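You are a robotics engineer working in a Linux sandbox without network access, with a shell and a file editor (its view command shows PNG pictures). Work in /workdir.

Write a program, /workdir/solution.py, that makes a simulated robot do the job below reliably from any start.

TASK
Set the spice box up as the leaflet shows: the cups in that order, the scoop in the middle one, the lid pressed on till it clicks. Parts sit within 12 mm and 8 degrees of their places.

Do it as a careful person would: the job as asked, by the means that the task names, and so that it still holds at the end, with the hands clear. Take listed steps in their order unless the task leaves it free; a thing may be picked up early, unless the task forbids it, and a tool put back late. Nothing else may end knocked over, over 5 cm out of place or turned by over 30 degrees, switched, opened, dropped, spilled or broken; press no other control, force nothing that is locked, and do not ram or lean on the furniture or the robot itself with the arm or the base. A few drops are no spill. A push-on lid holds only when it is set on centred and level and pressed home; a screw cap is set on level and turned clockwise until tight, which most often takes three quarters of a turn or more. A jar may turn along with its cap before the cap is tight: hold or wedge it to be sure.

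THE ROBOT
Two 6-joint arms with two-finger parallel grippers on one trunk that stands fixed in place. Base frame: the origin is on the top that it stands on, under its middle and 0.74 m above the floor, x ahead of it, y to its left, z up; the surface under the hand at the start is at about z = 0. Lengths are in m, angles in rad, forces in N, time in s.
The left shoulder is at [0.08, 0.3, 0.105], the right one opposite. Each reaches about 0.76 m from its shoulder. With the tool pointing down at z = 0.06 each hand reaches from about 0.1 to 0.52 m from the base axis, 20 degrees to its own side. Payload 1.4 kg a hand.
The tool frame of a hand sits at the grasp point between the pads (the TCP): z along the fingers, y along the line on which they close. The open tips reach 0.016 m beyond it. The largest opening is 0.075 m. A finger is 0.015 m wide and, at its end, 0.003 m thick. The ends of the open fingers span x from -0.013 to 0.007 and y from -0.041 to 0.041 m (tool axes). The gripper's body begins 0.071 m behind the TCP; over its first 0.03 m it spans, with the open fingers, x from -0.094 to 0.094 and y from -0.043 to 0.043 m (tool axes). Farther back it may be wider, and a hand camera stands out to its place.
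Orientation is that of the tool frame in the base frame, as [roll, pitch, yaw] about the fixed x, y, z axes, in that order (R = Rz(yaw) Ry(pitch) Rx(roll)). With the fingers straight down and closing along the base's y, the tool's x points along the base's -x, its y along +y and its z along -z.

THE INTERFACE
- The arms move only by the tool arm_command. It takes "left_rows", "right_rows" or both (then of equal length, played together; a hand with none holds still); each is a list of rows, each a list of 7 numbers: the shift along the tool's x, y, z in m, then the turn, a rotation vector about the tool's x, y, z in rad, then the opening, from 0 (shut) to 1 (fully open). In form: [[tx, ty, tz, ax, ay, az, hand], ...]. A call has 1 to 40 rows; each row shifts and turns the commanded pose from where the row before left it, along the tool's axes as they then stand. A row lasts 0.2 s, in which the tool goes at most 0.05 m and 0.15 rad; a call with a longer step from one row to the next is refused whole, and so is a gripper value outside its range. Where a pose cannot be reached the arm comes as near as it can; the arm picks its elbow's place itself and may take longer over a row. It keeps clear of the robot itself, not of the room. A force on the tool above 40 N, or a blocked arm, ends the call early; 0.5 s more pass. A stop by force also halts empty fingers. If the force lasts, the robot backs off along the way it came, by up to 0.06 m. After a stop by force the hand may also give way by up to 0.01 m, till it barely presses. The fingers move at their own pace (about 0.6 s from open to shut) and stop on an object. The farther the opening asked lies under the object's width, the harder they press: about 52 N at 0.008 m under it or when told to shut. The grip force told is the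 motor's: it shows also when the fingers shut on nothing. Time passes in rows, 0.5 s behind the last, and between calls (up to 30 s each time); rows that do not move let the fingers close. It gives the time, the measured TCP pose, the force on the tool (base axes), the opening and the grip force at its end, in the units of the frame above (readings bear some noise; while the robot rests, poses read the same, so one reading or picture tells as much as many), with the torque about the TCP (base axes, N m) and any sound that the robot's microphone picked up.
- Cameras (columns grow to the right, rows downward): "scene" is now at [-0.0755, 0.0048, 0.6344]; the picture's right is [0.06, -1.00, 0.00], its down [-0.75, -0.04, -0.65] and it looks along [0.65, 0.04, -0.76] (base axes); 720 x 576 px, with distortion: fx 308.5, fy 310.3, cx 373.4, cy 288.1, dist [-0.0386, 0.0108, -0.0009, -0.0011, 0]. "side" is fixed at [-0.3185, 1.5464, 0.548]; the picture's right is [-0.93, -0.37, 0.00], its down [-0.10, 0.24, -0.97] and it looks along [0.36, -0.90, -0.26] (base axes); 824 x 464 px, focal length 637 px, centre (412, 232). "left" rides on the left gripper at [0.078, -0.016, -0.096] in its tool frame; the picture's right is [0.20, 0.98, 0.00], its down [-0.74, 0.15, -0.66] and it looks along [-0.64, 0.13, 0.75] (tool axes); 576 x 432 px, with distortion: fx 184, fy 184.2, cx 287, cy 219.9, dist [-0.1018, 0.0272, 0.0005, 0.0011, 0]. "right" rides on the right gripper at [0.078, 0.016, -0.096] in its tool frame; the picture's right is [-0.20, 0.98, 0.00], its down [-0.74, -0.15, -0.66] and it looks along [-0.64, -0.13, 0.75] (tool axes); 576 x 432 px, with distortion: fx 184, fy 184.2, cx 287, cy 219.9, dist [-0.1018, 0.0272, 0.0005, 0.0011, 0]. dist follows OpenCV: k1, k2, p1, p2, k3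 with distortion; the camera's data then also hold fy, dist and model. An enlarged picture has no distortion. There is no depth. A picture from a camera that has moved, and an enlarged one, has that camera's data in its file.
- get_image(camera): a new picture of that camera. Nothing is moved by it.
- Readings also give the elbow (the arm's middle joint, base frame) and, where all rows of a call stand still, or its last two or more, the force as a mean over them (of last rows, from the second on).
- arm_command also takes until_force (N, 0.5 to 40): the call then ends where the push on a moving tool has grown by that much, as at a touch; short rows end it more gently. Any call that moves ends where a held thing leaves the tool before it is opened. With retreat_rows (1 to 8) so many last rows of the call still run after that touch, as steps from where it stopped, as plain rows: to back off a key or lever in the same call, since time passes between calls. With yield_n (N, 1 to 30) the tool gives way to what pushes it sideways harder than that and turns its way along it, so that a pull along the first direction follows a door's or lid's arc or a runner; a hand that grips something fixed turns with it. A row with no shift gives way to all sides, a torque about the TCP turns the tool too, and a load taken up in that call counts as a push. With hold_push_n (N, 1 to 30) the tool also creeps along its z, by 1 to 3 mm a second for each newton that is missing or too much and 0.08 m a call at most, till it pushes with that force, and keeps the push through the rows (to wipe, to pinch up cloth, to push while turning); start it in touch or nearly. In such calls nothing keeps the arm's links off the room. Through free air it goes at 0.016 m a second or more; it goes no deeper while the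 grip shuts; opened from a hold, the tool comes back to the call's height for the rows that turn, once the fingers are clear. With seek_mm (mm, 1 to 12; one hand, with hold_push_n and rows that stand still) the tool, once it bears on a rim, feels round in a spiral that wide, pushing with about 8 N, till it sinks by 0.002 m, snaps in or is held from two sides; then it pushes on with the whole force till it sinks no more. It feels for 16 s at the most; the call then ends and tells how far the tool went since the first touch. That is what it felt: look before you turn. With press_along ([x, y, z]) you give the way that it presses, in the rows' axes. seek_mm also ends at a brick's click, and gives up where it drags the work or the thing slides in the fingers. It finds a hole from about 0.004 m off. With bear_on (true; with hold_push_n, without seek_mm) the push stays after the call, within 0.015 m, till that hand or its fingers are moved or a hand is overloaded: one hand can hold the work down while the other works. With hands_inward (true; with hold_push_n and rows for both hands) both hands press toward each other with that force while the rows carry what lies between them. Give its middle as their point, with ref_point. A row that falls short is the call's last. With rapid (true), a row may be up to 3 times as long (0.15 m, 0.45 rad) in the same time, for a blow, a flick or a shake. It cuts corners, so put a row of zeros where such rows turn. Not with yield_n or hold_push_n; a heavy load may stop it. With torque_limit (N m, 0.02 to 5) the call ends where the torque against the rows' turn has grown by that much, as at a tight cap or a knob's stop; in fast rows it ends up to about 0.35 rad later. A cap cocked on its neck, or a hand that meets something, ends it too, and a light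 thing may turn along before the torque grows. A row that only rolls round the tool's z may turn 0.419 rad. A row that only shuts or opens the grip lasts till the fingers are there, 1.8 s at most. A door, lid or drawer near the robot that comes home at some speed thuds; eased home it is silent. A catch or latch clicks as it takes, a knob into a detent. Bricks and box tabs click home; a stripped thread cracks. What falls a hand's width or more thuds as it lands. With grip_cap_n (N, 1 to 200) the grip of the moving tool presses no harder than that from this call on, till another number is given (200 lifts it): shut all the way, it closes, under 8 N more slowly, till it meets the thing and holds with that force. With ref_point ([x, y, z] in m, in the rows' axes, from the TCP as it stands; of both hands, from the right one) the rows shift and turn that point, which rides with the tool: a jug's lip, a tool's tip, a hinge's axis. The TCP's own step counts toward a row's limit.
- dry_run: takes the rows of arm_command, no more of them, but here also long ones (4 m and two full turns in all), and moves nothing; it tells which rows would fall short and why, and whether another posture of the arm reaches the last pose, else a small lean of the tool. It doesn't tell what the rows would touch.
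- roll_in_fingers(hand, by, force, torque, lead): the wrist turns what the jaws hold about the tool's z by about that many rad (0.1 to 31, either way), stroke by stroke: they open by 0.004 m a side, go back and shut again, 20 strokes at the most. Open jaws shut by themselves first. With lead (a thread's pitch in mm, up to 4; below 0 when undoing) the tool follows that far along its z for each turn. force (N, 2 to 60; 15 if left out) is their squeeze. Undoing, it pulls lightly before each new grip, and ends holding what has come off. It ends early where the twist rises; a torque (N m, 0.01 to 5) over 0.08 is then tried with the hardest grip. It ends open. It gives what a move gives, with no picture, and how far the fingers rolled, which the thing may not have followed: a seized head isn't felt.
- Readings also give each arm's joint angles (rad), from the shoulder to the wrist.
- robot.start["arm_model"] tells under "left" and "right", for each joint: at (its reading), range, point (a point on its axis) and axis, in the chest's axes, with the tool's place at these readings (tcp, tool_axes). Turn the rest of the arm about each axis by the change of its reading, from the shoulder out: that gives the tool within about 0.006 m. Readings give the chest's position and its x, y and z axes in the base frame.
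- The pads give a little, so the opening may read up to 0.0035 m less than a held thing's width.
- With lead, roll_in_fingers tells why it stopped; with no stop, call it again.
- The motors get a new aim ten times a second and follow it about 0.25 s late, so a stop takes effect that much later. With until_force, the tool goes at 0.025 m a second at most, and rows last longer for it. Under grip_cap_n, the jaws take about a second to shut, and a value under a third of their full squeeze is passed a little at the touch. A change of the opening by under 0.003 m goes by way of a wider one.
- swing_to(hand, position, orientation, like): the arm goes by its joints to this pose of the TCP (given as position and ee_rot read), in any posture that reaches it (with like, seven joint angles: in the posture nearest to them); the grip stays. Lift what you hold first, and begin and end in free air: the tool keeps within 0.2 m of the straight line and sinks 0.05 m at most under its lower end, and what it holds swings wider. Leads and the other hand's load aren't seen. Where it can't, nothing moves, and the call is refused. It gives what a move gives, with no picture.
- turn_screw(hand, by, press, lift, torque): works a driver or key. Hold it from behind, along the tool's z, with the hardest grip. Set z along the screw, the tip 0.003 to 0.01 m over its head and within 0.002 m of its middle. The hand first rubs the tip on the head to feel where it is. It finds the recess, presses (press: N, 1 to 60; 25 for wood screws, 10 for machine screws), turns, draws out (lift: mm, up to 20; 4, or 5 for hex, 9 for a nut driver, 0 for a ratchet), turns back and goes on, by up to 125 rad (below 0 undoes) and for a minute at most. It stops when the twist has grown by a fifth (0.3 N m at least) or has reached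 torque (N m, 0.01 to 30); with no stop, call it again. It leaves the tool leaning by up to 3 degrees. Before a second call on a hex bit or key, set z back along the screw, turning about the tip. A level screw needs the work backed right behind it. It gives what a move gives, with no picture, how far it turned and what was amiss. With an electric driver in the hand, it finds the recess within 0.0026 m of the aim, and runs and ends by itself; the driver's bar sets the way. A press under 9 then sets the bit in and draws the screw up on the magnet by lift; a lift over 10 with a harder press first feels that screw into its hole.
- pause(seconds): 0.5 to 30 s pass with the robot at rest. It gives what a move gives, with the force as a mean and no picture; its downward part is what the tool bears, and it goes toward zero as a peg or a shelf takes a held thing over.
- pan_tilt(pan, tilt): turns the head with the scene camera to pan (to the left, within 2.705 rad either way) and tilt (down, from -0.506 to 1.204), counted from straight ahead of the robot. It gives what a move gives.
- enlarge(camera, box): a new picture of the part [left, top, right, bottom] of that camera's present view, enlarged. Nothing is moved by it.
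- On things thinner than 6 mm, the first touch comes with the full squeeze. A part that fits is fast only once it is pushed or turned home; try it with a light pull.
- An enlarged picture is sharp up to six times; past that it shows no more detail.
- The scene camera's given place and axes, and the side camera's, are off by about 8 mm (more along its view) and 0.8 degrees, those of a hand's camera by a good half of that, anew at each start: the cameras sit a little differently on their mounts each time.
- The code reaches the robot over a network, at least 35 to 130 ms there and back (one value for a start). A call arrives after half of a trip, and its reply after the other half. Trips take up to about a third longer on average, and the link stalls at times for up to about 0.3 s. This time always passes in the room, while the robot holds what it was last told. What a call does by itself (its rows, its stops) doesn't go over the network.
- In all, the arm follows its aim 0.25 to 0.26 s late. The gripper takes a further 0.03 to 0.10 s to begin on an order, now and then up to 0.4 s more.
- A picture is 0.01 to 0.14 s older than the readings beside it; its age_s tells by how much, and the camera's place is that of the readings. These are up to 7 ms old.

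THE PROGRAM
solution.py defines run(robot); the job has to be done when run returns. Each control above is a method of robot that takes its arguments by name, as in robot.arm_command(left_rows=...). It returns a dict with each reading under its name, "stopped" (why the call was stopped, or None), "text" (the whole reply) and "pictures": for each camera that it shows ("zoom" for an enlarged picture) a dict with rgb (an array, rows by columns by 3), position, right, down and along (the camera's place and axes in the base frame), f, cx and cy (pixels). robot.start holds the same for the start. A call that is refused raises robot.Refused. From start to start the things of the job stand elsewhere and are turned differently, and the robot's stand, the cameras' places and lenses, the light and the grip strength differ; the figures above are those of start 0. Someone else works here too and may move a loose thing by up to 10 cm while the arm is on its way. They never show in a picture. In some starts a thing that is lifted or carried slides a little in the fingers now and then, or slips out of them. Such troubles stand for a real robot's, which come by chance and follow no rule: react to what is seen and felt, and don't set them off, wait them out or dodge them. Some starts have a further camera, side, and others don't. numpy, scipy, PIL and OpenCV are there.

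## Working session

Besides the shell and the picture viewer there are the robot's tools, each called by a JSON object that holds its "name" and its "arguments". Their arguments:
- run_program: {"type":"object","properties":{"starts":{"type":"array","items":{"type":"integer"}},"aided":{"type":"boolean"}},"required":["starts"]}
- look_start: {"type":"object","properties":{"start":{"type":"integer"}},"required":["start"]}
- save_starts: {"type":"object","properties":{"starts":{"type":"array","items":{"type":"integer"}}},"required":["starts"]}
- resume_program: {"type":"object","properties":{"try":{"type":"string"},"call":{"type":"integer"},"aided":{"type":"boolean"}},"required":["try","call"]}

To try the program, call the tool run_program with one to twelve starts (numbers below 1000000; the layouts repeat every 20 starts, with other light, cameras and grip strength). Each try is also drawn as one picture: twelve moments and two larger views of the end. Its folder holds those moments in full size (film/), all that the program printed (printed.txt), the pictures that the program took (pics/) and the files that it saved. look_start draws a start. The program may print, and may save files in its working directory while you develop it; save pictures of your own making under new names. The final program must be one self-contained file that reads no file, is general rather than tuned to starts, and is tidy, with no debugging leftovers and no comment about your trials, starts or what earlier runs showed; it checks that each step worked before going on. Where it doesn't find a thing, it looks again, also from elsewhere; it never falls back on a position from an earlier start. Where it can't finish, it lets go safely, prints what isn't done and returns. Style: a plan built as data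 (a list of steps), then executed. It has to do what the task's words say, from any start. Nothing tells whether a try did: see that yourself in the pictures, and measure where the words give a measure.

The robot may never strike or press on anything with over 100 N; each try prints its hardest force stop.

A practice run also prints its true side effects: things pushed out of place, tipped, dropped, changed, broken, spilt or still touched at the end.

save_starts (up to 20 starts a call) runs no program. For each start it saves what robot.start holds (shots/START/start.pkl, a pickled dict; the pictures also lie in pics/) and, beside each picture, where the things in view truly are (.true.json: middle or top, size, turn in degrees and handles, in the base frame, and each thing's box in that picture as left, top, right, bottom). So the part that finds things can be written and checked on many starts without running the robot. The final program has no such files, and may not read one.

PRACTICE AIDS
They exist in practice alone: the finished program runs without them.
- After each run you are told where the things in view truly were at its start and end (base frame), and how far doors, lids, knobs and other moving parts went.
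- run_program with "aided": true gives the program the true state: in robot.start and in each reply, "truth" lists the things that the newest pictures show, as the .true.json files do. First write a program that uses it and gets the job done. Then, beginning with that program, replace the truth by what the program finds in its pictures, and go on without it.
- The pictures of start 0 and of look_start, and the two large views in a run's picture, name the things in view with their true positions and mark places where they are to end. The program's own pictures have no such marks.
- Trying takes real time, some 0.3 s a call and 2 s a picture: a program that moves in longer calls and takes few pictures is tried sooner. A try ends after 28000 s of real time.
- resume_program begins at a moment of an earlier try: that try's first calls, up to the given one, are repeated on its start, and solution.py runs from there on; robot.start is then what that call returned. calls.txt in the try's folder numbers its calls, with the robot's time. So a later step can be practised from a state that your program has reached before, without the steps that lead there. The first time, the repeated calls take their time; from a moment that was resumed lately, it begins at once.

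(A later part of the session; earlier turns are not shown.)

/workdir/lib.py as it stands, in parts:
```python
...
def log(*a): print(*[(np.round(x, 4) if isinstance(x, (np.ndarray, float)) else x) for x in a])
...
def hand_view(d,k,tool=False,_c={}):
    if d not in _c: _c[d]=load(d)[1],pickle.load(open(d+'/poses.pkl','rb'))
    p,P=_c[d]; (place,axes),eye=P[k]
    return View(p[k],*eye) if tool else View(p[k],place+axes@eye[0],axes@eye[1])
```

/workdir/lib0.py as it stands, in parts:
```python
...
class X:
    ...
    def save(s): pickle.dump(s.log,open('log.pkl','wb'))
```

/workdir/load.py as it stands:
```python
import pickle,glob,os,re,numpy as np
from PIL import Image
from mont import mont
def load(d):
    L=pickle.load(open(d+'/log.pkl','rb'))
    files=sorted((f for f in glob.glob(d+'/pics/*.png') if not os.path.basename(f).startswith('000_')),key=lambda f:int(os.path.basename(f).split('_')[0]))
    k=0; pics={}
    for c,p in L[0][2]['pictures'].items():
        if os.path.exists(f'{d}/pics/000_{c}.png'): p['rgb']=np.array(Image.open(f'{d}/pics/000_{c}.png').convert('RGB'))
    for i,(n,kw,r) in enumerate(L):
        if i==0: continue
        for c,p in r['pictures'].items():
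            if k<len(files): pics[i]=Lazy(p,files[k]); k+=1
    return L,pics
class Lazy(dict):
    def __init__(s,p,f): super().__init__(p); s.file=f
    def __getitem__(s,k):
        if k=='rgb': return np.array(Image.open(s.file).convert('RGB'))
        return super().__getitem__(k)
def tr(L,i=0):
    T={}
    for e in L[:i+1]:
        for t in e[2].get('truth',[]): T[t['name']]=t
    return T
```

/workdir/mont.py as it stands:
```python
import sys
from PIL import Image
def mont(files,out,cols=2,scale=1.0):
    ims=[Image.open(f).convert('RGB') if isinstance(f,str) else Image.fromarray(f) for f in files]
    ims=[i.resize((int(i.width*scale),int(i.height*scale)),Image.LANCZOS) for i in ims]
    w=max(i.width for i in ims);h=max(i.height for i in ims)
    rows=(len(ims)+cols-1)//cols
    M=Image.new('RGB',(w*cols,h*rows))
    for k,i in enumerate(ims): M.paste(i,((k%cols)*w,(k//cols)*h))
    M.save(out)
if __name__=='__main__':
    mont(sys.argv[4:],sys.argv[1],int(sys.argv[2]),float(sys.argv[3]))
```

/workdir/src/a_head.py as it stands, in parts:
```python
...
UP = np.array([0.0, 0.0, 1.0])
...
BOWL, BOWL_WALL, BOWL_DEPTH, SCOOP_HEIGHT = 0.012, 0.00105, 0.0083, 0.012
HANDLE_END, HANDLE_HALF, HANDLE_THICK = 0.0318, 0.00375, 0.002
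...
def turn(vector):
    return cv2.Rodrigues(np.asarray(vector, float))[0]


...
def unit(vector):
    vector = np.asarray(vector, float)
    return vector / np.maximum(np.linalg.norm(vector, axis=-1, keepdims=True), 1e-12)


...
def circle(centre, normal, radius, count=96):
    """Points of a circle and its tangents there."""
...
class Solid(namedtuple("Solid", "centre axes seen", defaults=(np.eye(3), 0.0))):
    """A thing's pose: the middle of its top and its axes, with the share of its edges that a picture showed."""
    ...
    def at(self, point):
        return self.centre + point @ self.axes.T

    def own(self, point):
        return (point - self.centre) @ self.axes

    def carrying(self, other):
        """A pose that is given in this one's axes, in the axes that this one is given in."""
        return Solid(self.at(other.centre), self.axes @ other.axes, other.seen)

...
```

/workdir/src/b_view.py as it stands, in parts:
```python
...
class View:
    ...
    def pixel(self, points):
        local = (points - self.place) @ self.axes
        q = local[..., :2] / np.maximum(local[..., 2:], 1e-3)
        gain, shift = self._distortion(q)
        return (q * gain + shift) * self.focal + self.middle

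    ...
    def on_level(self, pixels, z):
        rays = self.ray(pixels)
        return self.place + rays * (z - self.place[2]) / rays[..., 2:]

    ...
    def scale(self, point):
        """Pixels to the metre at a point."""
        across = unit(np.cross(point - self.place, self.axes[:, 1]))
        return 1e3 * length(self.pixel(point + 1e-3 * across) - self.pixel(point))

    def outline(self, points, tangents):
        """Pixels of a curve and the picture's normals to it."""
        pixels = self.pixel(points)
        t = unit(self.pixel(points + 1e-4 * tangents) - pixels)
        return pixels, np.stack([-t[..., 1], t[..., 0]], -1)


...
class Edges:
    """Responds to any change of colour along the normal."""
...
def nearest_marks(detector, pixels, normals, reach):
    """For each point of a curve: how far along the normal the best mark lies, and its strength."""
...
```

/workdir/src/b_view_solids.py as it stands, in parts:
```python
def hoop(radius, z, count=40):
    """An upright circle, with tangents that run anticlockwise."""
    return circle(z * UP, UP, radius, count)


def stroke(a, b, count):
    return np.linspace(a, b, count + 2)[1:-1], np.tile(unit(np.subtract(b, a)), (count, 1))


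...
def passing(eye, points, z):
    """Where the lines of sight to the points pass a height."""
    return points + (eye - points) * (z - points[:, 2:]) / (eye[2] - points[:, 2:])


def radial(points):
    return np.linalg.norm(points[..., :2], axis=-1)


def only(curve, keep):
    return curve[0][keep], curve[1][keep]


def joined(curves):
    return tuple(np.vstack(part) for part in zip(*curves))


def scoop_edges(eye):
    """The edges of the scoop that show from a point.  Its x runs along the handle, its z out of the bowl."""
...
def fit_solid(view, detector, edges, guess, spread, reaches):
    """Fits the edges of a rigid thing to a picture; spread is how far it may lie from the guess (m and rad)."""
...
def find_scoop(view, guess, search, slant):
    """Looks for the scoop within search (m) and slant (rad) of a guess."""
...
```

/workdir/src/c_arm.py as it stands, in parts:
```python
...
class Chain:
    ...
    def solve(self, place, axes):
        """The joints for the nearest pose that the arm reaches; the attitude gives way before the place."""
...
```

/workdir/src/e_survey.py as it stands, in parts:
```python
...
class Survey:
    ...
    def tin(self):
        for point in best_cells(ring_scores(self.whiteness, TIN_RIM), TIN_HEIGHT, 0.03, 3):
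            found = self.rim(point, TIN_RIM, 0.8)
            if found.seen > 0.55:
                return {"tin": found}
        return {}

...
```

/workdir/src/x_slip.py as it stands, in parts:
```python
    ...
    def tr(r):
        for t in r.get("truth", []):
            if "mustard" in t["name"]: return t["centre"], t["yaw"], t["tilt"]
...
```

```bash
cd /workdir
cat t17.py replay.py; python - <<'E'
import json,glob
for s in range(20):
    T={}
    for f in glob.glob(f'/workdir/shots/{s}/pics/*.true.json'):
        j=json.load(open(f)); 
        for t in (j if isinstance(j,list) else j.get('things',j.get('truth',[]))): T[t['name']]=t
    l=T['leaflet']; tin=T['round spice tin']['centre']
    far=[(n[:4],t['centre'][:2]) for n,t in T.items() if 'cup' in n and t['centre'][0]>0.48]
    print(s,l['centre'],l['size'],l['yaw'],'dy %.3f'%(l['centre'][1]-tin[1]),'tin',tin[:2],far)
E
python - <<'E'
import sys,os; os.chdir('/workdir'); sys.path.insert(0,'.')
from load import *
L,p=load('runs/018_start10')
mont([p[k].file for k in (54,58,61,62)],'m.png',2,1.0)
E
```

```text
from lib import *
import time
ims=[]
for d in ('015_start0','015_start1','014_start5','015_start2','015_start9','015_start4'):
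    L,p=load('runs/'+d); k=[i for i,e in enumerate(L) if e[0]=='get_image'][0]
    f=Fake(L,p); b=Bench(f); f.i=k-1; S=Survey(f)
    ks=[i for i in range(k+7,k+40) if L[i][0]=='enlarge' and L[i][1]['camera']=='scene' and L[i+1][0]!='enlarge'][0]
    t=tr(L,k)['spice scoop']; v=View(p[ks])
    S.zoom=lambda c,r: v
    sc=S.scoop([]).get('scoop')
    if not sc: continue
    R=S.tray_rim(sc.centre)
    im=np.clip(S.plan(lambda i:i,.012),0,255).astype(np.uint8).copy()
    for q in R: im[int(round(q[0]*1000)),int(round((q[1]+.76)*1000))]=(255,0,255)
    s=sc.centre; x,y=int(s[0]*1000),int((s[1]+.76)*1000)
    ims.append(cv2.resize(im[x-60:x+60,y-60:y+60][::-1,::-1],None,fx=3,fy=3))
    b.tray_rim=R; b.spots=S.bare_spots(); T=tr(L,k)
    b.poses={'scoop':sc,'tin':Solid(at_height(T['round spice tin']['centre'],.05)),'lid':Solid(at_height(T['spice tin lid']['centre'],.041))}
    b.seated={n:Solid(SLOTS[n]) for n in CUPS}; b.place_seated(); b.parked={a:1.9 for a in b.arms}
    n=[0]
    def clear(place,axes): n[0]+=1; return True
    for a in b.arms: a.is_clear=clear
    t0=time.time(); st=b.plan_pickup('scoop'); print(d,st.arm.side,round(st.cost,1),st.grip,np.degrees([st.tilt,st.yaw]),'dry',n[0],'t',round(time.time()-t0,1),len(b.spots))
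mont(ims,'/tmp/m.png',3,1)
import sys,os,shutil
from lib import Fake,load
d=os.path.abspath(sys.argv[1]); L,p=load(d); src=open(sys.argv[2] if len(sys.argv)>2 else d+'/solution.py').read()
w='/tmp/replay_'+os.path.basename(d); os.makedirs(w,exist_ok=True); os.chdir(w)
g={}; exec(compile(src,'solution','exec'),g); f=Fake(L,p); f.Refused=Exception; g['run'](f)
shutil.copy('poses.pkl',d)
0 [0.64, -0.116, 0.133] [0.42, 0.193, 0.265] -90.0 dy -0.082 tin [0.354, -0.034] [('turm', [0.578, 0.2])]
1 [0.64, -0.031, 0.133] [0.42, 0.193, 0.265] -90.0 dy 0.030 tin [0.292, -0.061] [('pink', [0.537, 0.24])]
2 [0.641, 0.04, 0.133] [0.42, 0.193, 0.265] -92.0 dy 0.003 tin [0.373, 0.037] [('red ', [0.606, 0.316])]
3 [0.648, 0.007, 0.133] [0.42, 0.193, 0.265] -91.0 dy -0.001 tin [0.363, 0.008] []
4 [0.652, -0.125, 0.133] [0.42, 0.193, 0.265] -90.0 dy 0.030 tin [0.368, -0.155] [('red ', [0.591, 0.155])]
5 [0.649, 0.0, 0.133] [0.42, 0.193, 0.265] -90.0 dy 0.036 tin [0.378, -0.036] [('red ', [0.481, 0.267])]
6 [0.639, 0.007, 0.133] [0.42, 0.193, 0.265] -91.0 dy 0.062 tin [0.379, -0.055] [('turm', [0.61, 0.298])]
7 [0.633, 0.064, 0.133] [0.42, 0.193, 0.265] -91.0 dy -0.009 tin [0.367, 0.073] [('card', [0.547, 0.335])]
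8 [0.637, -0.296, 0.133] [0.42, 0.193, 0.265] -92.0 dy -0.022 tin [0.345, -0.274] [('must', [0.546, 0.073])]
9 [0.634, 0.008, 0.133] [0.42, 0.193, 0.265] -90.0 dy 0.043 tin [0.323, -0.035] []
10 [0.629, -0.269, 0.133] [0.42, 0.193, 0.265] -88.0 dy -0.045 tin [0.397, -0.224] [('turm', [0.567, 0.0])]
11 [0.628, -0.082, 0.133] [0.42, 0.193, 0.265] -90.0 dy -0.005 tin [0.259, -0.077] [('coco', [0.615, 0.254])]
12 [0.65, -0.163, 0.133] [0.42, 0.193, 0.265] -91.0 dy -0.087 tin [0.365, -0.076] [('red ', [0.55, 0.222])]
13 [0.578, -0.227, 0.133] [0.42, 0.193, 0.265] -92.0 dy -0.043 tin [0.317, -0.184] [('cumi', [0.52, 0.092])]
14 [0.641, -0.033, 0.133] [0.42, 0.193, 0.265] -91.0 dy 0.015 tin [0.421, -0.048] [('red ', [0.594, 0.25])]
15 [0.63, -0.17, 0.133] [0.42, 0.193, 0.265] -93.0 dy -0.043 tin [0.363, -0.127] [('cumi', [0.605, 0.124])]
16 [0.647, -0.003, 0.133] [0.42, 0.193, 0.265] -90.0 dy 0.044 tin [0.393, -0.047] [('pink', [0.486, 0.267])]
17 [0.645, -0.011, 0.133] [0.42, 0.193, 0.265] -90.0 dy 0.022 tin [0.415, -0.033] [('red ', [0.566, 0.268])]
18 [0.597, -0.062, 0.133] [0.42, 0.193, 0.265] -92.0 dy 0.006 tin [0.274, -0.068] [('turm', [0.513, 0.242])]
19 [0.652, -0.155, 0.133] [0.42, 0.193, 0.265] -90.0 dy -0.010 tin [0.396, -0.145] []
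```

View /workdir/m.png

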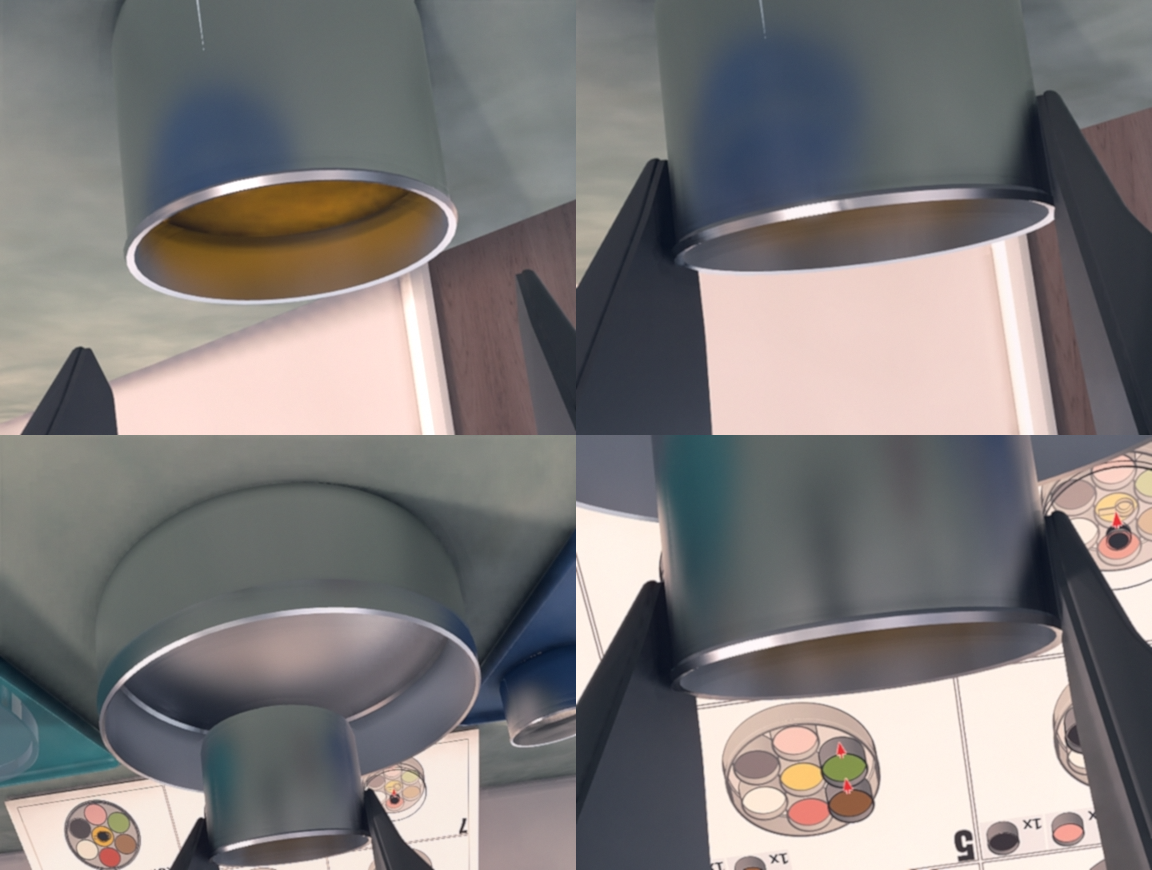

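```bash
cd /workdir && cat > t20.py <<'E'
from lib import *
import re
# all hand sightings of the scoop -> cache
cases=[]
for f in sorted(glob.glob('runs/01[458]_start*/log.txt')):
    d=os.path.dirname(f)
    if not os.path.exists(d+'/poses.pkl'): continue
    L,p=load(d); prev=''
    for l in open(f):
        m=re.match(r'\[(\d+) .*sight scoop ([\d.]+)',l)
        if m:
            k=int(m[1]); t=tr(L,k)['spice scoop']; v=hand_view(d,k)
            first='sight scoop' not in prev
            cases.append(dict(d=d,k=k,first=first,t=t,seen=float(m[2])))
            print(d,k,first,m[2],t['centre'],t['yaw'],t['tilt'],v.place)
        if 'STOPPED' not in l: prev=l
pickle.dump(cases,open('scoop_cases.pkl','wb'))
E
python t20.py
```

```text
runs/014_start3 54 True 0.9141023 [0.164, -0.219, 0.006] 155.0 0 [ 0.0699 -0.1384  0.1916]
runs/014_start3 56 False 0.76406556 [0.164, -0.219, 0.006] 155.0 0 [ 0.07   -0.1485  0.1112]
runs/014_start3 79 True 0.61008006 [0.362, 0.009, 0.039] -92.0 0 [ 0.3544 -0.1544  0.1897]
runs/014_start5 54 True 0.8948352 [0.251, -0.204, 0.01] -126.0 0 [ 0.172  -0.2781  0.1969]
runs/014_start5 56 False 0.76735705 [0.251, -0.204, 0.01] -126.0 0 [ 0.1733 -0.2871  0.1173]
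runs/014_start5 58 False 0.76526487 [0.251, -0.204, 0.01] -126.0 0 [ 0.1791 -0.2805  0.1135]
runs/014_start5 60 False 0.7766213 [0.251, -0.204, 0.01] -126.0 0 [ 0.1763 -0.2833  0.119 ]
runs/014_start5 81 True 0.8179095 [0.376, -0.034, 0.039] -95.0 0 [ 0.3517 -0.203   0.1962]
runs/015_start0 740 True 0.93132764 [0.221, -0.277, 0.008] 94.0 57 [ 0.1432 -0.2817  0.2267]
runs/015_start0 742 False 0.9122032 [0.221, -0.277, 0.008] 94.0 57 [ 0.1409 -0.2771  0.1495]
runs/015_start0 744 False 0.9259625 [0.221, -0.277, 0.008] 94.0 57 [ 0.1442 -0.2785  0.1487]
runs/015_start0 1149 True 0.91433674 [0.221, -0.277, 0.008] 94.0 57 [ 0.144  -0.2826  0.2254]
runs/015_start0 1151 False 0.90689784 [0.221, -0.277, 0.008] 94.0 57 [ 0.1415 -0.2761  0.1473]
runs/015_start0 1153 False 0.9069158 [0.221, -0.277, 0.008] 94.0 57 [ 0.1415 -0.2789  0.1501]
runs/015_start0 1189 True 0.9341958 [0.171, -0.073, 0.006] -133.0 0 [ 0.0574 -0.1378  0.1944]
runs/015_start0 1191 False 0.7794917 [0.171, -0.073, 0.006] -133.0 0 [ 0.0737 -0.1521  0.1213]
runs/015_start0 1209 True 0.7513623 [0.356, -0.033, 0.039] -90.0 0 [ 0.3245 -0.2097  0.1904]
runs/015_start1 258 True 0.94728214 [0.249, -0.338, 0.008] 52.0 5 [ 0.1565 -0.3841  0.1843]
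runs/015_start1 260 False 0.78472084 [0.249, -0.338, 0.008] 52.0 5 [ 0.1647 -0.3991  0.1062]
runs/015_start1 372 True 0.94672745 [0.249, -0.338, 0.008] 51.0 5 [ 0.1441 -0.4009  0.1845]
runs/015_start1 374 False 0.83100426 [0.249, -0.338, 0.008] 51.0 5 [ 0.1527 -0.4145  0.1064]
runs/015_start1 499 True 0.8754362 [0.249, -0.338, 0.008] 51.0 5 [ 0.1631 -0.2394  0.2026]
runs/015_start1 501 False 0.85077107 [0.249, -0.338, 0.008] 51.0 5 [ 0.176  -0.2561  0.1291]
runs/015_start1 652 True 0.9289153 [0.249, -0.338, 0.008] 51.0 5 [ 0.1564 -0.3827  0.1864]
runs/015_start1 654 False 0.7945711 [0.249, -0.338, 0.008] 51.0 5 [ 0.1647 -0.4004  0.1063]
runs/015_start2 683 True 0.9205232 [0.221, -0.164, 0.006] 8.0 0 [ 0.1213 -0.1864  0.1741]
runs/015_start2 685 False 0.8398451 [0.221, -0.164, 0.006] 8.0 0 [ 0.116  -0.1924  0.0854]
runs/015_start2 687 False 0.81762874 [0.221, -0.164, 0.006] 8.0 0 [ 0.112  -0.1938  0.0881]
runs/015_start2 704 True 0.628033 [0.373, 0.036, 0.039] -86.0 0 [0.3365 0.2307 0.1645]
runs/015_start2 717 True 0.79249364 [0.373, 0.036, 0.039] -86.0 0 [0.3447 0.1447 0.1746]
runs/015_start2 719 False 0.69178003 [0.373, 0.036, 0.039] -86.0 0 [0.3504 0.1392 0.1301]
runs/015_start2 733 True 0.65438735 [0.373, 0.035, 0.039] -86.0 0 [0.3331 0.225  0.1743]
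runs/015_start4 240 True 0.8459291 [0.171, -0.233, 0.006] -110.0 0 [ 0.1906 -0.1103  0.1559]
runs/015_start4 242 False 0.7355644 [0.171, -0.233, 0.006] -110.0 0 [ 0.186  -0.1162  0.0812]
runs/015_start4 244 False 0.7323045 [0.171, -0.233, 0.006] -110.0 0 [ 0.1797 -0.1254  0.0763]
runs/015_start4 246 False 0.7348033 [0.171, -0.233, 0.006] -110.0 0 [ 0.182  -0.1229  0.0804]
runs/015_start4 263 True 0.646685 [0.367, -0.15, 0.039] -94.0 0 [0.3455 0.037  0.1576]
runs/015_start9 229 True 0.92358804 [0.197, -0.216, 0.006] 105.0 0 [ 0.1887 -0.1176  0.1946]
runs/015_start9 231 False 0.5860585 [0.197, -0.216, 0.006] 105.0 0 [ 0.1799 -0.1192  0.1169]
runs/015_start9 233 False 0.5854077 [0.197, -0.216, 0.006] 105.0 0 [ 0.1822 -0.1311  0.104 ]
runs/015_start9 388 True 0.8436215 [0.184, -0.222, 0.006] 92.0 0 [ 0.1833 -0.337   0.1853]
runs/015_start9 390 False 0.67808867 [0.184, -0.222, 0.006] 92.0 0 [ 0.182  -0.3375  0.1063]
runs/015_start9 392 False 0.6856035 [0.184, -0.222, 0.006] 92.0 0 [ 0.1806 -0.3338  0.1057]
runs/015_start9 435 True 0.8525846 [0.182, -0.117, 0.006] -2.0 0 [ 0.0815 -0.1521  0.1835]
runs/015_start9 437 False 0.8598176 [0.182, -0.117, 0.006] -2.0 0 [ 0.0881 -0.1485  0.1041]
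runs/015_start9 439 False 0.8391148 [0.182, -0.117, 0.006] -2.0 0 [ 0.0818 -0.1486  0.11  ]
runs/015_start9 455 True 0.6768726 [0.322, -0.034, 0.039] -88.0 0 [0.2938 0.1242 0.1839]
runs/018_start1 394 True 0.90895325 [0.249, -0.338, 0.008] 52.0 5 [ 0.2264 -0.4343  0.1873]
runs/018_start1 396 False 0.684426 [0.249, -0.338, 0.008] 52.0 5 [ 0.2226 -0.4536  0.1072]
runs/018_start1 398 False 0.69289094 [0.249, -0.338, 0.008] 52.0 5 [ 0.2266 -0.4459  0.0989]
runs/018_start1 536 True 0.9051608 [0.249, -0.338, 0.008] 52.0 5 [ 0.2263 -0.4298  0.1855]
runs/018_start1 538 False 0.6847488 [0.249, -0.338, 0.008] 52.0 5 [ 0.2229 -0.4509  0.1083]
runs/018_start1 540 False 0.6952652 [0.249, -0.338, 0.008] 52.0 5 [ 0.2266 -0.4433  0.1013]
runs/018_start6 301 True 0.7013442 [0.154, -0.162, 0.006] 82.0 0 [ 0.1557 -0.0391  0.1846]
runs/018_start6 303 False 0.6723414 [0.154, -0.162, 0.006] 82.0 0 [ 0.1386 -0.0464  0.1087]
runs/018_start6 305 False 0.70223176 [0.154, -0.162, 0.006] 82.0 0 [ 0.1621 -0.0514  0.1013]
runs/018_start6 307 False 0.62831914 [0.154, -0.162, 0.006] 82.0 0 [ 0.1562 -0.0455  0.1061]
runs/018_start6 309 False 0.698574 [0.154, -0.162, 0.006] 82.0 0 [ 0.1608 -0.0494  0.1033]
runs/018_start6 323 True 0.9664575 [0.207, -0.138, 0.006] -178.0 0 [ 0.0936 -0.1294  0.1937]
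runs/018_start6 325 False 0.87115985 [0.207, -0.138, 0.006] -178.0 0 [ 0.0985 -0.1312  0.1189]
runs/018_start6 341 True 0.8354437 [0.377, -0.058, 0.039] -91.0 0 [ 0.3551 -0.2313  0.1962]
runs/018_start7 506 True 0.6510589 [0.29, -0.321, 0.018] 93.0 0 [ 0.3137 -0.1954  0.1897]
runs/018_start7 508 False 0.50805193 [0.29, -0.321, 0.018] 93.0 0 [ 0.2593 -0.2073  0.1226]
runs/018_start7 510 False 0.5275032 [0.29, -0.321, 0.018] 93.0 0 [ 0.2669 -0.2057  0.1229]
```

```bash
cd /workdir && cat > t21.py <<'E'
from lib import *
import time
cases=pickle.load(open('scoop_cases.pkl','rb'))
for c in cases:
    v=hand_view(c['d'],c['k']); t=c['t']
    z=t['centre'][2]+.006
    g=Solid(v.on_level(v.size/2,z),turn(np.radians(t['yaw'])*UP))
    t0=time.time(); f=find_scoop(v,g,0.02,1.3); t1=time.time()-t0
    det=Edges(v.image,max(0.0006*v.scale(f.centre),1.8))
    prof=[]
    for far in np.arange(-.12,.121,.02):
        h=fit_solid(v,det,scoop_edges,f._replace(centre=f.centre+far*(f.centre-v.place)),[.01]*3+[.3]*3,(1.5,1))
        prof.append(h)
    b=max(prof,key=lambda h:h.seen); c['pose']=(b.centre,b.axes,b.seen)
    print(c['d'][5:],c['k'],'F' if c['first'] else 'n','run %.2f now %.2f best %.2f'%(c['seen'],f.seen,b.seen),'z %.1f best %.1f true %.0f'%(f.centre[2]*1e3,b.centre[2]*1e3,z*1e3),'%.1fs'%t1,sorted({(round(h.centre[2]*1e3),round(float(h.seen),2)) for h in prof if h.seen>b.seen-.15}))
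pickle.dump(cases,open('scoop_cases.pkl','wb'))
E
python t21.py | cut -c1-200
```

```text
014_start3 54 F run 0.91 now 0.84 best 0.88 z 11.9 best 12.0 true 12 2.4s [(6, 0.78), (12, 0.86), (12, 0.87), (12, 0.88), (13, 0.83), (16, 0.75), (16, 0.77)]
014_start3 56 n run 0.76 now 0.73 best 0.76 z 12.4 best 12.5 true 12 2.2s [(12, 0.73), (12, 0.75), (12, 0.76), (13, 0.68), (13, 0.69)]
014_start3 79 F run 0.61 now 0.58 best 0.69 z 45.6 best 45.4 true 45 1.9s [(43, 0.56), (44, 0.56), (45, 0.57), (45, 0.58), (45, 0.68), (45, 0.69)]
014_start5 54 F run 0.89 now 0.89 best 0.86 z 12.1 best 13.8 true 16 2.0s [(5, 0.8), (14, 0.74), (14, 0.83), (14, 0.84), (14, 0.85), (14, 0.86), (16, 0.76)]
014_start5 56 n run 0.77 now 0.80 best 0.74 z 13.8 best 13.4 true 16 3.4s [(12, 0.62), (13, 0.73), (13, 0.74), (14, 0.61), (14, 0.7)]
014_start5 58 n run 0.77 now 0.78 best 0.76 z 13.7 best 13.3 true 16 3.4s [(13, 0.75), (13, 0.76), (14, 0.7), (14, 0.71), (14, 0.76)]
014_start5 60 n run 0.78 now 0.78 best 0.78 z 12.9 best 13.0 true 16 4.6s [(8, 0.74), (13, 0.78)]
014_start5 81 F run 0.82 now 0.80 best 0.77 z 45.0 best 45.0 true 45 3.2s [(45, 0.64), (45, 0.76), (45, 0.77)]
015_start0 740 F run 0.93 now 0.93 best 0.93 z 17.0 best 17.0 true 14 2.5s [(17, 0.92), (17, 0.93), (19, 0.83)]
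015_start0 742 n run 0.91 now 0.91 best 0.91 z 17.7 best 17.7 true 14 1.8s [(18, 0.83), (18, 0.91)]
015_start0 744 n run 0.93 now 0.93 best 0.92 z 17.6 best 17.5 true 14 3.2s [(18, 0.92)]
015_start0 1149 F run 0.91 now 0.91 best 0.91 z 17.2 best 17.2 true 14 1.6s [(17, 0.88), (17, 0.89), (17, 0.9), (17, 0.91), (18, 0.8), (21, 0.82)]
015_start0 1151 n run 0.91 now 0.90 best 0.90 z 17.8 best 17.8 true 14 1.6s [(18, 0.9)]
015_start0 1153 n run 0.91 now 0.91 best 0.90 z 17.6 best 17.6 true 14 1.5s [(18, 0.9)]
015_start0 1189 F run 0.93 now 0.93 best 0.93 z 17.3 best 17.2 true 12 2.3s [(13, 0.82), (17, 0.92), (17, 0.93)]
015_start0 1191 n run 0.78 now 0.82 best 0.80 z 17.2 best 17.2 true 12 2.4s [(17, 0.77), (17, 0.78), (17, 0.8), (18, 0.69)]
015_start0 1209 F run 0.75 now 0.74 best 0.74 z 46.0 best 45.8 true 45 3.3s [(46, 0.73), (46, 0.74), (47, 0.64), (47, 0.66)]
015_start1 258 F run 0.95 now 0.64 best 0.62 z 12.7 best 16.9 true 14 2.0s [(-9, 0.51), (-8, 0.54), (-7, 0.56), (1, 0.58), (2, 0.59), (10, 0.61), (11, 0.58), (11, 0.61), (14, 0.6), (17, 0.62), (25, 0.
015_start1 260 n run 0.78 now 0.77 best 0.78 z 13.3 best 12.8 true 14 2.9s [(9, 0.73), (10, 0.72), (13, 0.77), (13, 0.78)]
015_start1 372 F run 0.95 now 0.91 best 0.91 z 13.1 best 13.1 true 14 3.1s [(13, 0.89), (13, 0.9), (13, 0.91)]
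015_start1 374 n run 0.83 now 0.81 best 0.83 z 13.2 best 13.2 true 14 2.2s [(10, 0.73), (13, 0.82), (13, 0.83)]
015_start1 499 F run 0.88 now 0.62 best 0.66 z -12.5 best -13.7 true 14 2.4s [(-37, 0.61), (-30, 0.62), (-28, 0.59), (-17, 0.62), (-16, 0.62), (-14, 0.66), (-13, 0.61), (-13, 0.62), (-13, 0.65), (-12,
015_start1 501 n run 0.85 now 0.83 best 0.84 z 12.8 best 12.7 true 14 2.7s [(13, 0.84)]
015_start1 652 F run 0.93 now 0.70 best 0.66 z 8.0 best 5.9 true 14 1.6s [(-14, 0.54), (-12, 0.57), (-5, 0.53), (-5, 0.55), (0, 0.6), (6, 0.65), (6, 0.66), (9, 0.61), (10, 0.66), (20, 0.52), (31, 0.52
015_start1 654 n run 0.79 now 0.77 best 0.80 z 12.8 best 12.6 true 14 2.3s [(9, 0.7), (9, 0.71), (13, 0.75), (13, 0.77), (13, 0.79), (13, 0.8)]
015_start2 683 F run 0.92 now 0.93 best 0.92 z 12.2 best 12.3 true 12 1.4s [(12, 0.9), (12, 0.91), (12, 0.92), (16, 0.88)]
015_start2 685 n run 0.84 now 0.82 best 0.84 z 14.3 best 14.4 true 12 1.6s [(14, 0.83), (14, 0.84)]
015_start2 687 n run 0.82 now 0.78 best 0.82 z 14.9 best 14.9 true 12 2.2s [(15, 0.68), (15, 0.82)]
015_start2 704 F run 0.63 now 0.65 best 0.64 z 45.3 best 45.3 true 45 2.3s [(31, 0.5), (31, 0.51), (45, 0.6), (45, 0.63), (45, 0.64)]
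015_start2 717 F run 0.79 now 0.78 best 0.81 z 45.0 best 45.0 true 45 1.8s [(31, 0.66), (45, 0.8), (45, 0.81)]
015_start2 719 n run 0.69 now 0.65 best 0.69 z 44.2 best 44.2 true 45 1.9s [(35, 0.55), (36, 0.55), (44, 0.68), (44, 0.69)]
015_start2 733 F run 0.65 now 0.65 best 0.65 z 45.8 best 45.7 true 45 2.6s [(40, 0.63), (46, 0.65)]
015_start4 240 F run 0.85 now 0.83 best 0.82 z 14.0 best 15.5 true 12 2.4s [(4, 0.68), (8, 0.68), (14, 0.79), (14, 0.8), (14, 0.81), (14, 0.82), (15, 0.81), (15, 0.82), (19, 0.69)]
015_start4 242 n run 0.74 now 0.72 best 0.74 z 11.7 best 15.4 true 12 2.4s [(10, 0.64), (10, 0.65), (12, 0.71), (12, 0.72), (12, 0.73), (12, 0.74), (13, 0.69), (15, 0.74)]
015_start4 244 n run 0.73 now 0.70 best 0.73 z 12.0 best 15.8 true 12 1.8s [(11, 0.63), (11, 0.64), (12, 0.68), (12, 0.69), (12, 0.7), (13, 0.65), (16, 0.73), (17, 0.58)]
015_start4 246 n run 0.73 now 0.72 best 0.74 z 15.5 best 15.5 true 12 2.7s [(11, 0.63), (11, 0.65), (13, 0.71), (16, 0.72), (16, 0.73), (16, 0.74)]
015_start4 263 F run 0.65 now 0.69 best 0.68 z 39.2 best 39.2 true 45 2.8s [(39, 0.68), (44, 0.57), (45, 0.66)]
015_start9 229 F run 0.92 now 0.90 best 0.92 z 11.0 best 10.9 true 12 2.6s [(11, 0.83), (11, 0.92)]
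015_start9 231 n run 0.59 now 0.75 best 0.77 z 11.1 best 11.2 true 12 2.8s [(11, 0.76), (11, 0.77), (12, 0.63), (12, 0.66)]
015_start9 233 n run 0.59 now 0.77 best 0.80 z 11.2 best 11.2 true 12 3.1s [(11, 0.79), (11, 0.8), (12, 0.65)]
015_start9 388 F run 0.84 now 0.70 best 0.69 z 0.9 best 1.5 true 12 2.4s [(-17, 0.54), (-8, 0.59), (-7, 0.57), (-7, 0.59), (-4, 0.63), (1, 0.66), (1, 0.67), (1, 0.69), (5, 0.68), (11, 0.62), (14, 0.63
015_start9 390 n run 0.68 now 0.80 best 0.83 z 11.6 best 11.5 true 12 2.7s [(9, 0.75), (11, 0.82), (11, 0.83), (12, 0.82)]
015_start9 392 n run 0.69 now 0.80 best 0.82 z 12.1 best 11.7 true 12 3.8s [(9, 0.74), (12, 0.81), (12, 0.82)]
015_start9 435 F run 0.85 now 0.89 best 0.90 z 15.8 best 15.8 true 12 3.0s [(9, 0.77), (9, 0.81), (9, 0.84), (16, 0.9), (17, 0.83)]
015_start9 437 n run 0.86 now 0.83 best 0.85 z 16.6 best 16.6 true 12 3.6s [(14, 0.7), (14, 0.71), (17, 0.84), (17, 0.85)]
015_start9 439 n run 0.84 now 0.83 best 0.84 z 16.8 best 16.8 true 12 3.7s [(14, 0.7), (14, 0.71), (17, 0.73), (17, 0.84)]
015_start9 455 F run 0.68 now 0.67 best 0.67 z 45.1 best 45.1 true 45 3.4s [(45, 0.54), (45, 0.67)]
018_start1 394 F run 0.91 now 0.89 best 0.89 z 12.3 best 12.3 true 14 2.9s [(12, 0.87), (12, 0.89), (13, 0.77)]
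018_start1 396 n run 0.68 now 0.66 best 0.68 z 7.1 best 7.0 true 14 2.3s [(4, 0.55), (7, 0.67), (7, 0.68), (12, 0.68), (14, 0.54), (14, 0.55)]
018_start1 398 n run 0.69 now 0.66 best 0.67 z 10.5 best 12.3 true 14 2.3s [(7, 0.54), (8, 0.66), (8, 0.67), (10, 0.67), (12, 0.67)]
018_start1 536 F run 0.91 now 0.89 best 0.90 z 12.8 best 12.7 true 14 2.3s [(13, 0.88), (13, 0.89), (13, 0.9)]
018_start1 538 n run 0.68 now 0.66 best 0.70 z 7.4 best 7.4 true 14 2.2s [(7, 0.67), (7, 0.68), (7, 0.7), (12, 0.68), (15, 0.56), (15, 0.57)]
018_start1 540 n run 0.70 now 0.69 best 0.70 z 12.5 best 12.6 true 14 3.2s [(8, 0.68), (13, 0.66), (13, 0.68), (13, 0.7)]
018_start6 301 F run 0.70 now 0.86 best 0.90 z 11.8 best 11.8 true 12 2.1s [(7, 0.77), (12, 0.89), (12, 0.9), (13, 0.76)]
018_start6 303 n run 0.67 now 0.66 best 0.69 z 7.7 best 7.7 true 12 2.0s [(6, 0.59), (8, 0.69), (9, 0.54), (9, 0.65)]
018_start6 305 n run 0.70 now 0.50 best 0.52 z 12.6 best 12.6 true 12 3.1s [(12, 0.39), (13, 0.51), (13, 0.52)]
018_start6 307 n run 0.63 now 0.66 best 0.66 z 12.0 best 12.1 true 12 4.9s [(9, 0.66), (10, 0.54), (11, 0.55), (11, 0.57), (12, 0.65), (12, 0.66)]
018_start6 309 n run 0.70 now 0.68 best 0.69 z 12.2 best 12.2 true 12 2.9s [(0, 0.55), (0, 0.56), (0, 0.57), (9, 0.62), (9, 0.65), (11, 0.54), (12, 0.68), (12, 0.69)]
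018_start6 323 F run 0.97 now 0.87 best 0.88 z 14.4 best 14.4 true 12 1.5s [(14, 0.88), (15, 0.87)]
018_start6 325 n run 0.87 now 0.85 best 0.87 z 14.0 best 14.1 true 12 1.6s [(11, 0.73), (11, 0.75), (14, 0.73), (14, 0.86), (14, 0.87)]
018_start6 341 F run 0.84 now 0.85 best 0.84 z 45.3 best 45.3 true 45 2.8s [(45, 0.82), (45, 0.83), (45, 0.84), (46, 0.69)]
018_start7 506 F run 0.65 now 0.50 best 0.50 z 32.3 best 21.6 true 24 3.8s [(20, 0.46), (22, 0.5), (26, 0.49), (28, 0.47), (29, 0.46), (31, 0.48), (32, 0.46), (34, 0.44), (34, 0.45), (35, 0.45), (47, 
018_start7 508 n run 0.51 now 0.62 best 0.63 z 18.1 best 18.1 true 24 2.3s [(9, 0.49), (9, 0.5), (14, 0.51), (18, 0.58), (18, 0.62), (18, 0.63), (23, 0.49), (23, 0.51)]
018_start7 510 n run 0.53 now 0.74 best 0.76 z 21.8 best 21.9 true 24 3.9s [(22, 0.75), (22, 0.76)]
```

```bash
cd /workdir && cat > t22.py <<'E'
from lib import *
cases=pickle.load(open('scoop_cases.pkl','rb'))
out=[]
for c in cases:
    if (c['d'][5:],c['k']) not in [('015_start2',685),('015_start0',744),('015_start1',501),('015_start9',233),('018_start6',325),('014_start5',58)]: continue
    v=hand_view(c['d'],c['k']); f=Solid(*c['pose'])
    S=6; im=cv2.resize(v.image.astype(np.uint8),None,fx=S,fy=S,interpolation=cv2.INTER_CUBIC)
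    pts,_=scoop_edges(f.own(v.place))
    for q in v.pixel(f.at(pts)): cv2.circle(im,tuple(int(x) for x in (q+.5)*S),3,(255,0,255),-1)
    cc=(v.pixel(f.at(np.array([.008,0,-.004])))*S).astype(int); h=int(v.scale(f.centre)*.026*S)
    out.append(cv2.resize(cv2.getRectSubPix(im,(2*h,2*h),tuple(map(float,cc))),(600,600),interpolation=cv2.INTER_AREA))
Image.fromarray(np.vstack([np.hstack(out[:3]),np.hstack(out[3:])])).save('m.png')
E
python t22.py
```

```text
(no output)
```

View /workdir/m.png

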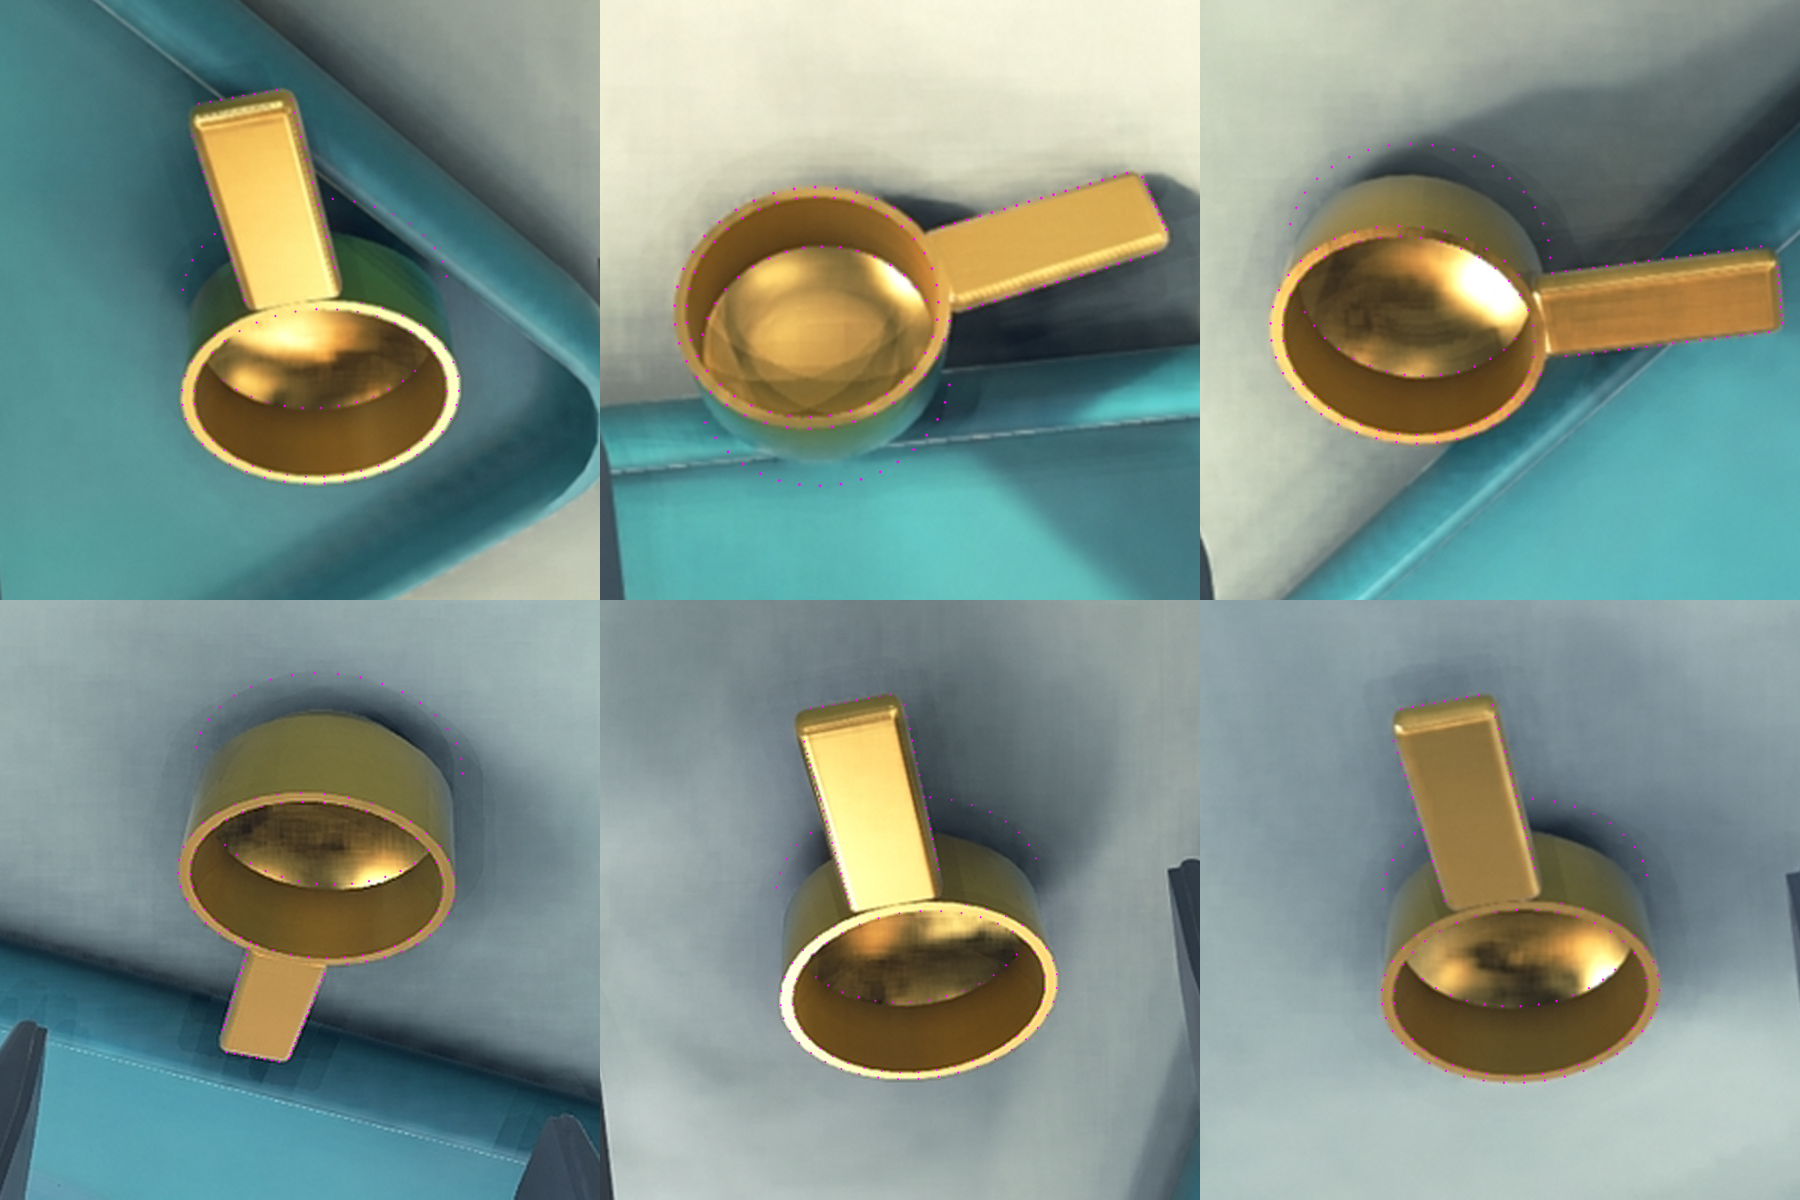

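```bash
cd /workdir && cat > t23.py <<'E'
from lib import *
from scipy.optimize import least_squares
cases=[c for c in pickle.load(open('scoop_cases.pkl','rb')) if c['pose'][2]>.755]
names='wall din dout htop hend hhalf hthick hr'.split()
def shape(P,eye,masks=None):
    wall,din,dout,htop,hend,hhalf,hthick,hr=P*1e-3
    def in_sight(points):
        x, y, _ = passing(eye, points, 0.0).T
        return (x < 0) | (x > HANDLE_END+.001) | (np.abs(y) > HANDLE_HALF + 0.001)
    outer, floor, foot = hoop(BOWL, 0.0), hoop(BOWL - wall, -din), hoop(BOWL, -dout)
    if masks is None:
        masks=[in_sight(outer[0]),radial(passing(eye, floor[0], 0.0)) < BOWL - 2 * wall,(((eye - foot[0]) * foot[0])[:, :2].sum(1) > 0) & in_sight(foot[0])& (radial(passing(eye, foot[0], 0.0)) > BOWL + wall)]
    curves=[hoop(BOWL-wall,0.0)]+[only(c,m) for c,m in zip((outer,floor,foot),masks)]
    corners = np.array([[BOWL+.001, -(hhalf-hr), 0], [hend-hr, -(hhalf-hr), 0], [hend-hr, hhalf-hr, 0], [BOWL+.001, hhalf-hr, 0]])
    for a, b, count in zip(corners, corners[1:], (16, 8, 16)):
        out=unit(np.cross(b-a,eye-a)); out=out*np.sign(out@np.cross(b-a,UP))
        off=hr*out+(-htop-(hr if out[2]>0 else hthick-hr))*UP
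        curves.append(stroke(a+off,b+off,count))
    cls=np.concatenate([[i]*len(c[0]) for i,c in enumerate(curves)])
    return joined(curves),masks,cls
P=np.array([1.05,8.3,8.5,0.0,31.8,3.75,2.0,0.5])
V=[hand_view(c['d'],c['k']) for c in cases]; F=[Solid(*c['pose']) for c in cases]
D=[Edges(v.image,max(0.0006*v.scale(f.centre),1.8)) for v,f in zip(V,F)]
print(len(V))
for it in range(6):
    H=np.eye(8)*0.5; g=np.zeros(8); st=[]
    for i,(v,d) in enumerate(zip(V,D)):
        f=F[i]=fit_solid(v,d,lambda e:shape(P,e)[0],F[i],[.01]*3+[.3]*3,(1,1))
        eye=f.own(v.place); (pt,tg),m,cls=shape(P,eye)
        px,nr=v.outline(f.at(pt),tg@f.axes.T); off,s=nearest_marks(d,px,nr,1)
        w=np.clip((s/4-1)/4,0,1)*np.maximum(1-(off/(.6*d.width))**2,0)**2
        J=[((v.pixel(f.at(shape(P+.01*e,eye,m)[0][0]))-px)*nr).sum(1)/.01 for e in np.eye(8)]
        for e in np.eye(6):
            h=f.carrying(Solid(e[:3]*1e-5,turn(e[3:]*1e-3))); J.append(((v.pixel(h.at(pt))-px)*nr).sum(1))
        J=np.array(J).T; A=J.T@(J*w[:,None]); b=J.T@(w*off)
        K=A[:8,8:]@np.linalg.inv(A[8:,8:]); H+=A[:8,:8]-K@A[8:,:8]; g+=b[:8]-K@b[8:]
        st.append([f.seen]+[np.mean(w[cls==k]) if (cls==k).any() else np.nan for k in range(7)])
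    P=P+1.3*np.linalg.solve(H,g); print(dict(zip(names,P.round(2))),np.nanmean(st,0).round(2))
print([(round(f.centre[2]*1e3-c['t']['centre'][2]*1e3-6,1)) for f,c in zip(F,cases)])
E
python t23.py | sed 's/np.float64//g'
```

```text
39
{'wall': (1.05), 'din': (8.04), 'dout': (8.59), 'htop': (0.15), 'hend': (31.8), 'hhalf': (3.75), 'hthick': (2.17), 'hr': (0.4)} [0.83 0.92 0.93 0.66 0.13 0.66 0.8  0.77]
{'wall': (1.06), 'din': (8.01), 'dout': (8.69), 'htop': (0.25), 'hend': (31.77), 'hhalf': (3.76), 'hthick': (1.96), 'hr': (0.23)} [0.85 0.93 0.93 0.78 0.15 0.69 0.89 0.78]
{'wall': (1.06), 'din': (8.01), 'dout': (8.78), 'htop': (0.22), 'hend': (31.79), 'hhalf': (3.79), 'hthick': (2.05), 'hr': (0.33)} [0.86 0.93 0.93 0.78 0.17 0.72 0.89 0.77]
{'wall': (1.06), 'din': (8.01), 'dout': (8.89), 'htop': (0.16), 'hend': (31.81), 'hhalf': (3.82), 'hthick': (2.17), 'hr': (0.49)} [0.86 0.93 0.93 0.78 0.19 0.72 0.89 0.78]
{'wall': (1.05), 'din': (8.01), 'dout': (9.03), 'htop': (0.15), 'hend': (31.85), 'hhalf': (3.85), 'hthick': (2.2), 'hr': (0.57)} [0.87 0.93 0.93 0.78 0.2  0.75 0.89 0.77]
{'wall': (1.05), 'din': (8.01), 'dout': (9.15), 'htop': (0.14), 'hend': (31.86), 'hhalf': (3.88), 'hthick': (2.23), 'hr': (0.62)} [0.87 0.93 0.93 0.78 0.22 0.78 0.88 0.77]
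[(0.5), (0.4), (-2.0), (-1.9), (-2.3), (0.4), (3.8), (4.2), (4.2), (4.3), (4.4), (4.2), (5.7), (5.2), (-0.9), (-0.7), (-1.0), (-1.1), (-1.1), (1.6), (2.2), (2.8), (-0.0), (3.4), (-0.1), (-1.0), (-1.0), (-0.2), (-0.0), (4.1), (4.4), (4.6), (-0.9), (-0.6), (0.8), (2.9), (2.3), (0.8), (-1.9)]
```

```bash
cd /workdir && cat >> t23.py <<'E'
for R in (12,11.5,11):
  row=[]
  for z in np.arange(6,12.1,.5):
    r=[]
    for v,d,f in zip(V,D,F):
        eye=f.own(v.place); c=hoop(R*1e-3,-z*1e-3); m=shape(P,eye)[1][2]
        if m.any(): c=only(c,m); r.append(np.sqrt(d(*v.outline(f.at(c[0]),c[1]@f.axes.T))).mean())
    row.append(np.mean(r))
  print(R,np.round(row,1))
E
sed -i 's/range(6):/range(2):/; s/P=np.array(\[1.05,8.3,8.5,0.0,31.8,3.75,2.0,0.5\])/P=np.array([1.05,8.0,8.0,0.1,31.9,3.95,2.3,0.7])/' t23.py; python t23.py | sed 's/np.float64//g' | grep -v "^\[("
```

```text
39
{'wall': (1.06), 'din': (8.01), 'dout': (7.91), 'htop': (0.17), 'hend': (31.86), 'hhalf': (3.9), 'hthick': (2.16), 'hr': (0.58)} [0.84 0.93 0.93 0.78 0.09 0.78 0.88 0.72]
{'wall': (1.05), 'din': (8.01), 'dout': (7.78), 'htop': (0.12), 'hend': (31.86), 'hhalf': (3.89), 'hthick': (2.27), 'hr': (0.66)} [0.85 0.93 0.93 0.78 0.1  0.78 0.88 0.75]
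12 [3.5 3.8 4.  3.6 2.9 2.9 3.  3.1 3.2 3.2 3.2 3.1 3.2]
11.5 [3.4 3.5 3.8 4.5 5.  3.9 3.2 3.2 3.2 3.3 3.3 3.2 3.2]
11 [3.6 3.5 3.3 3.3 3.5 4.4 4.5 3.7 3.5 3.4 3.4 3.4 3.4]
```

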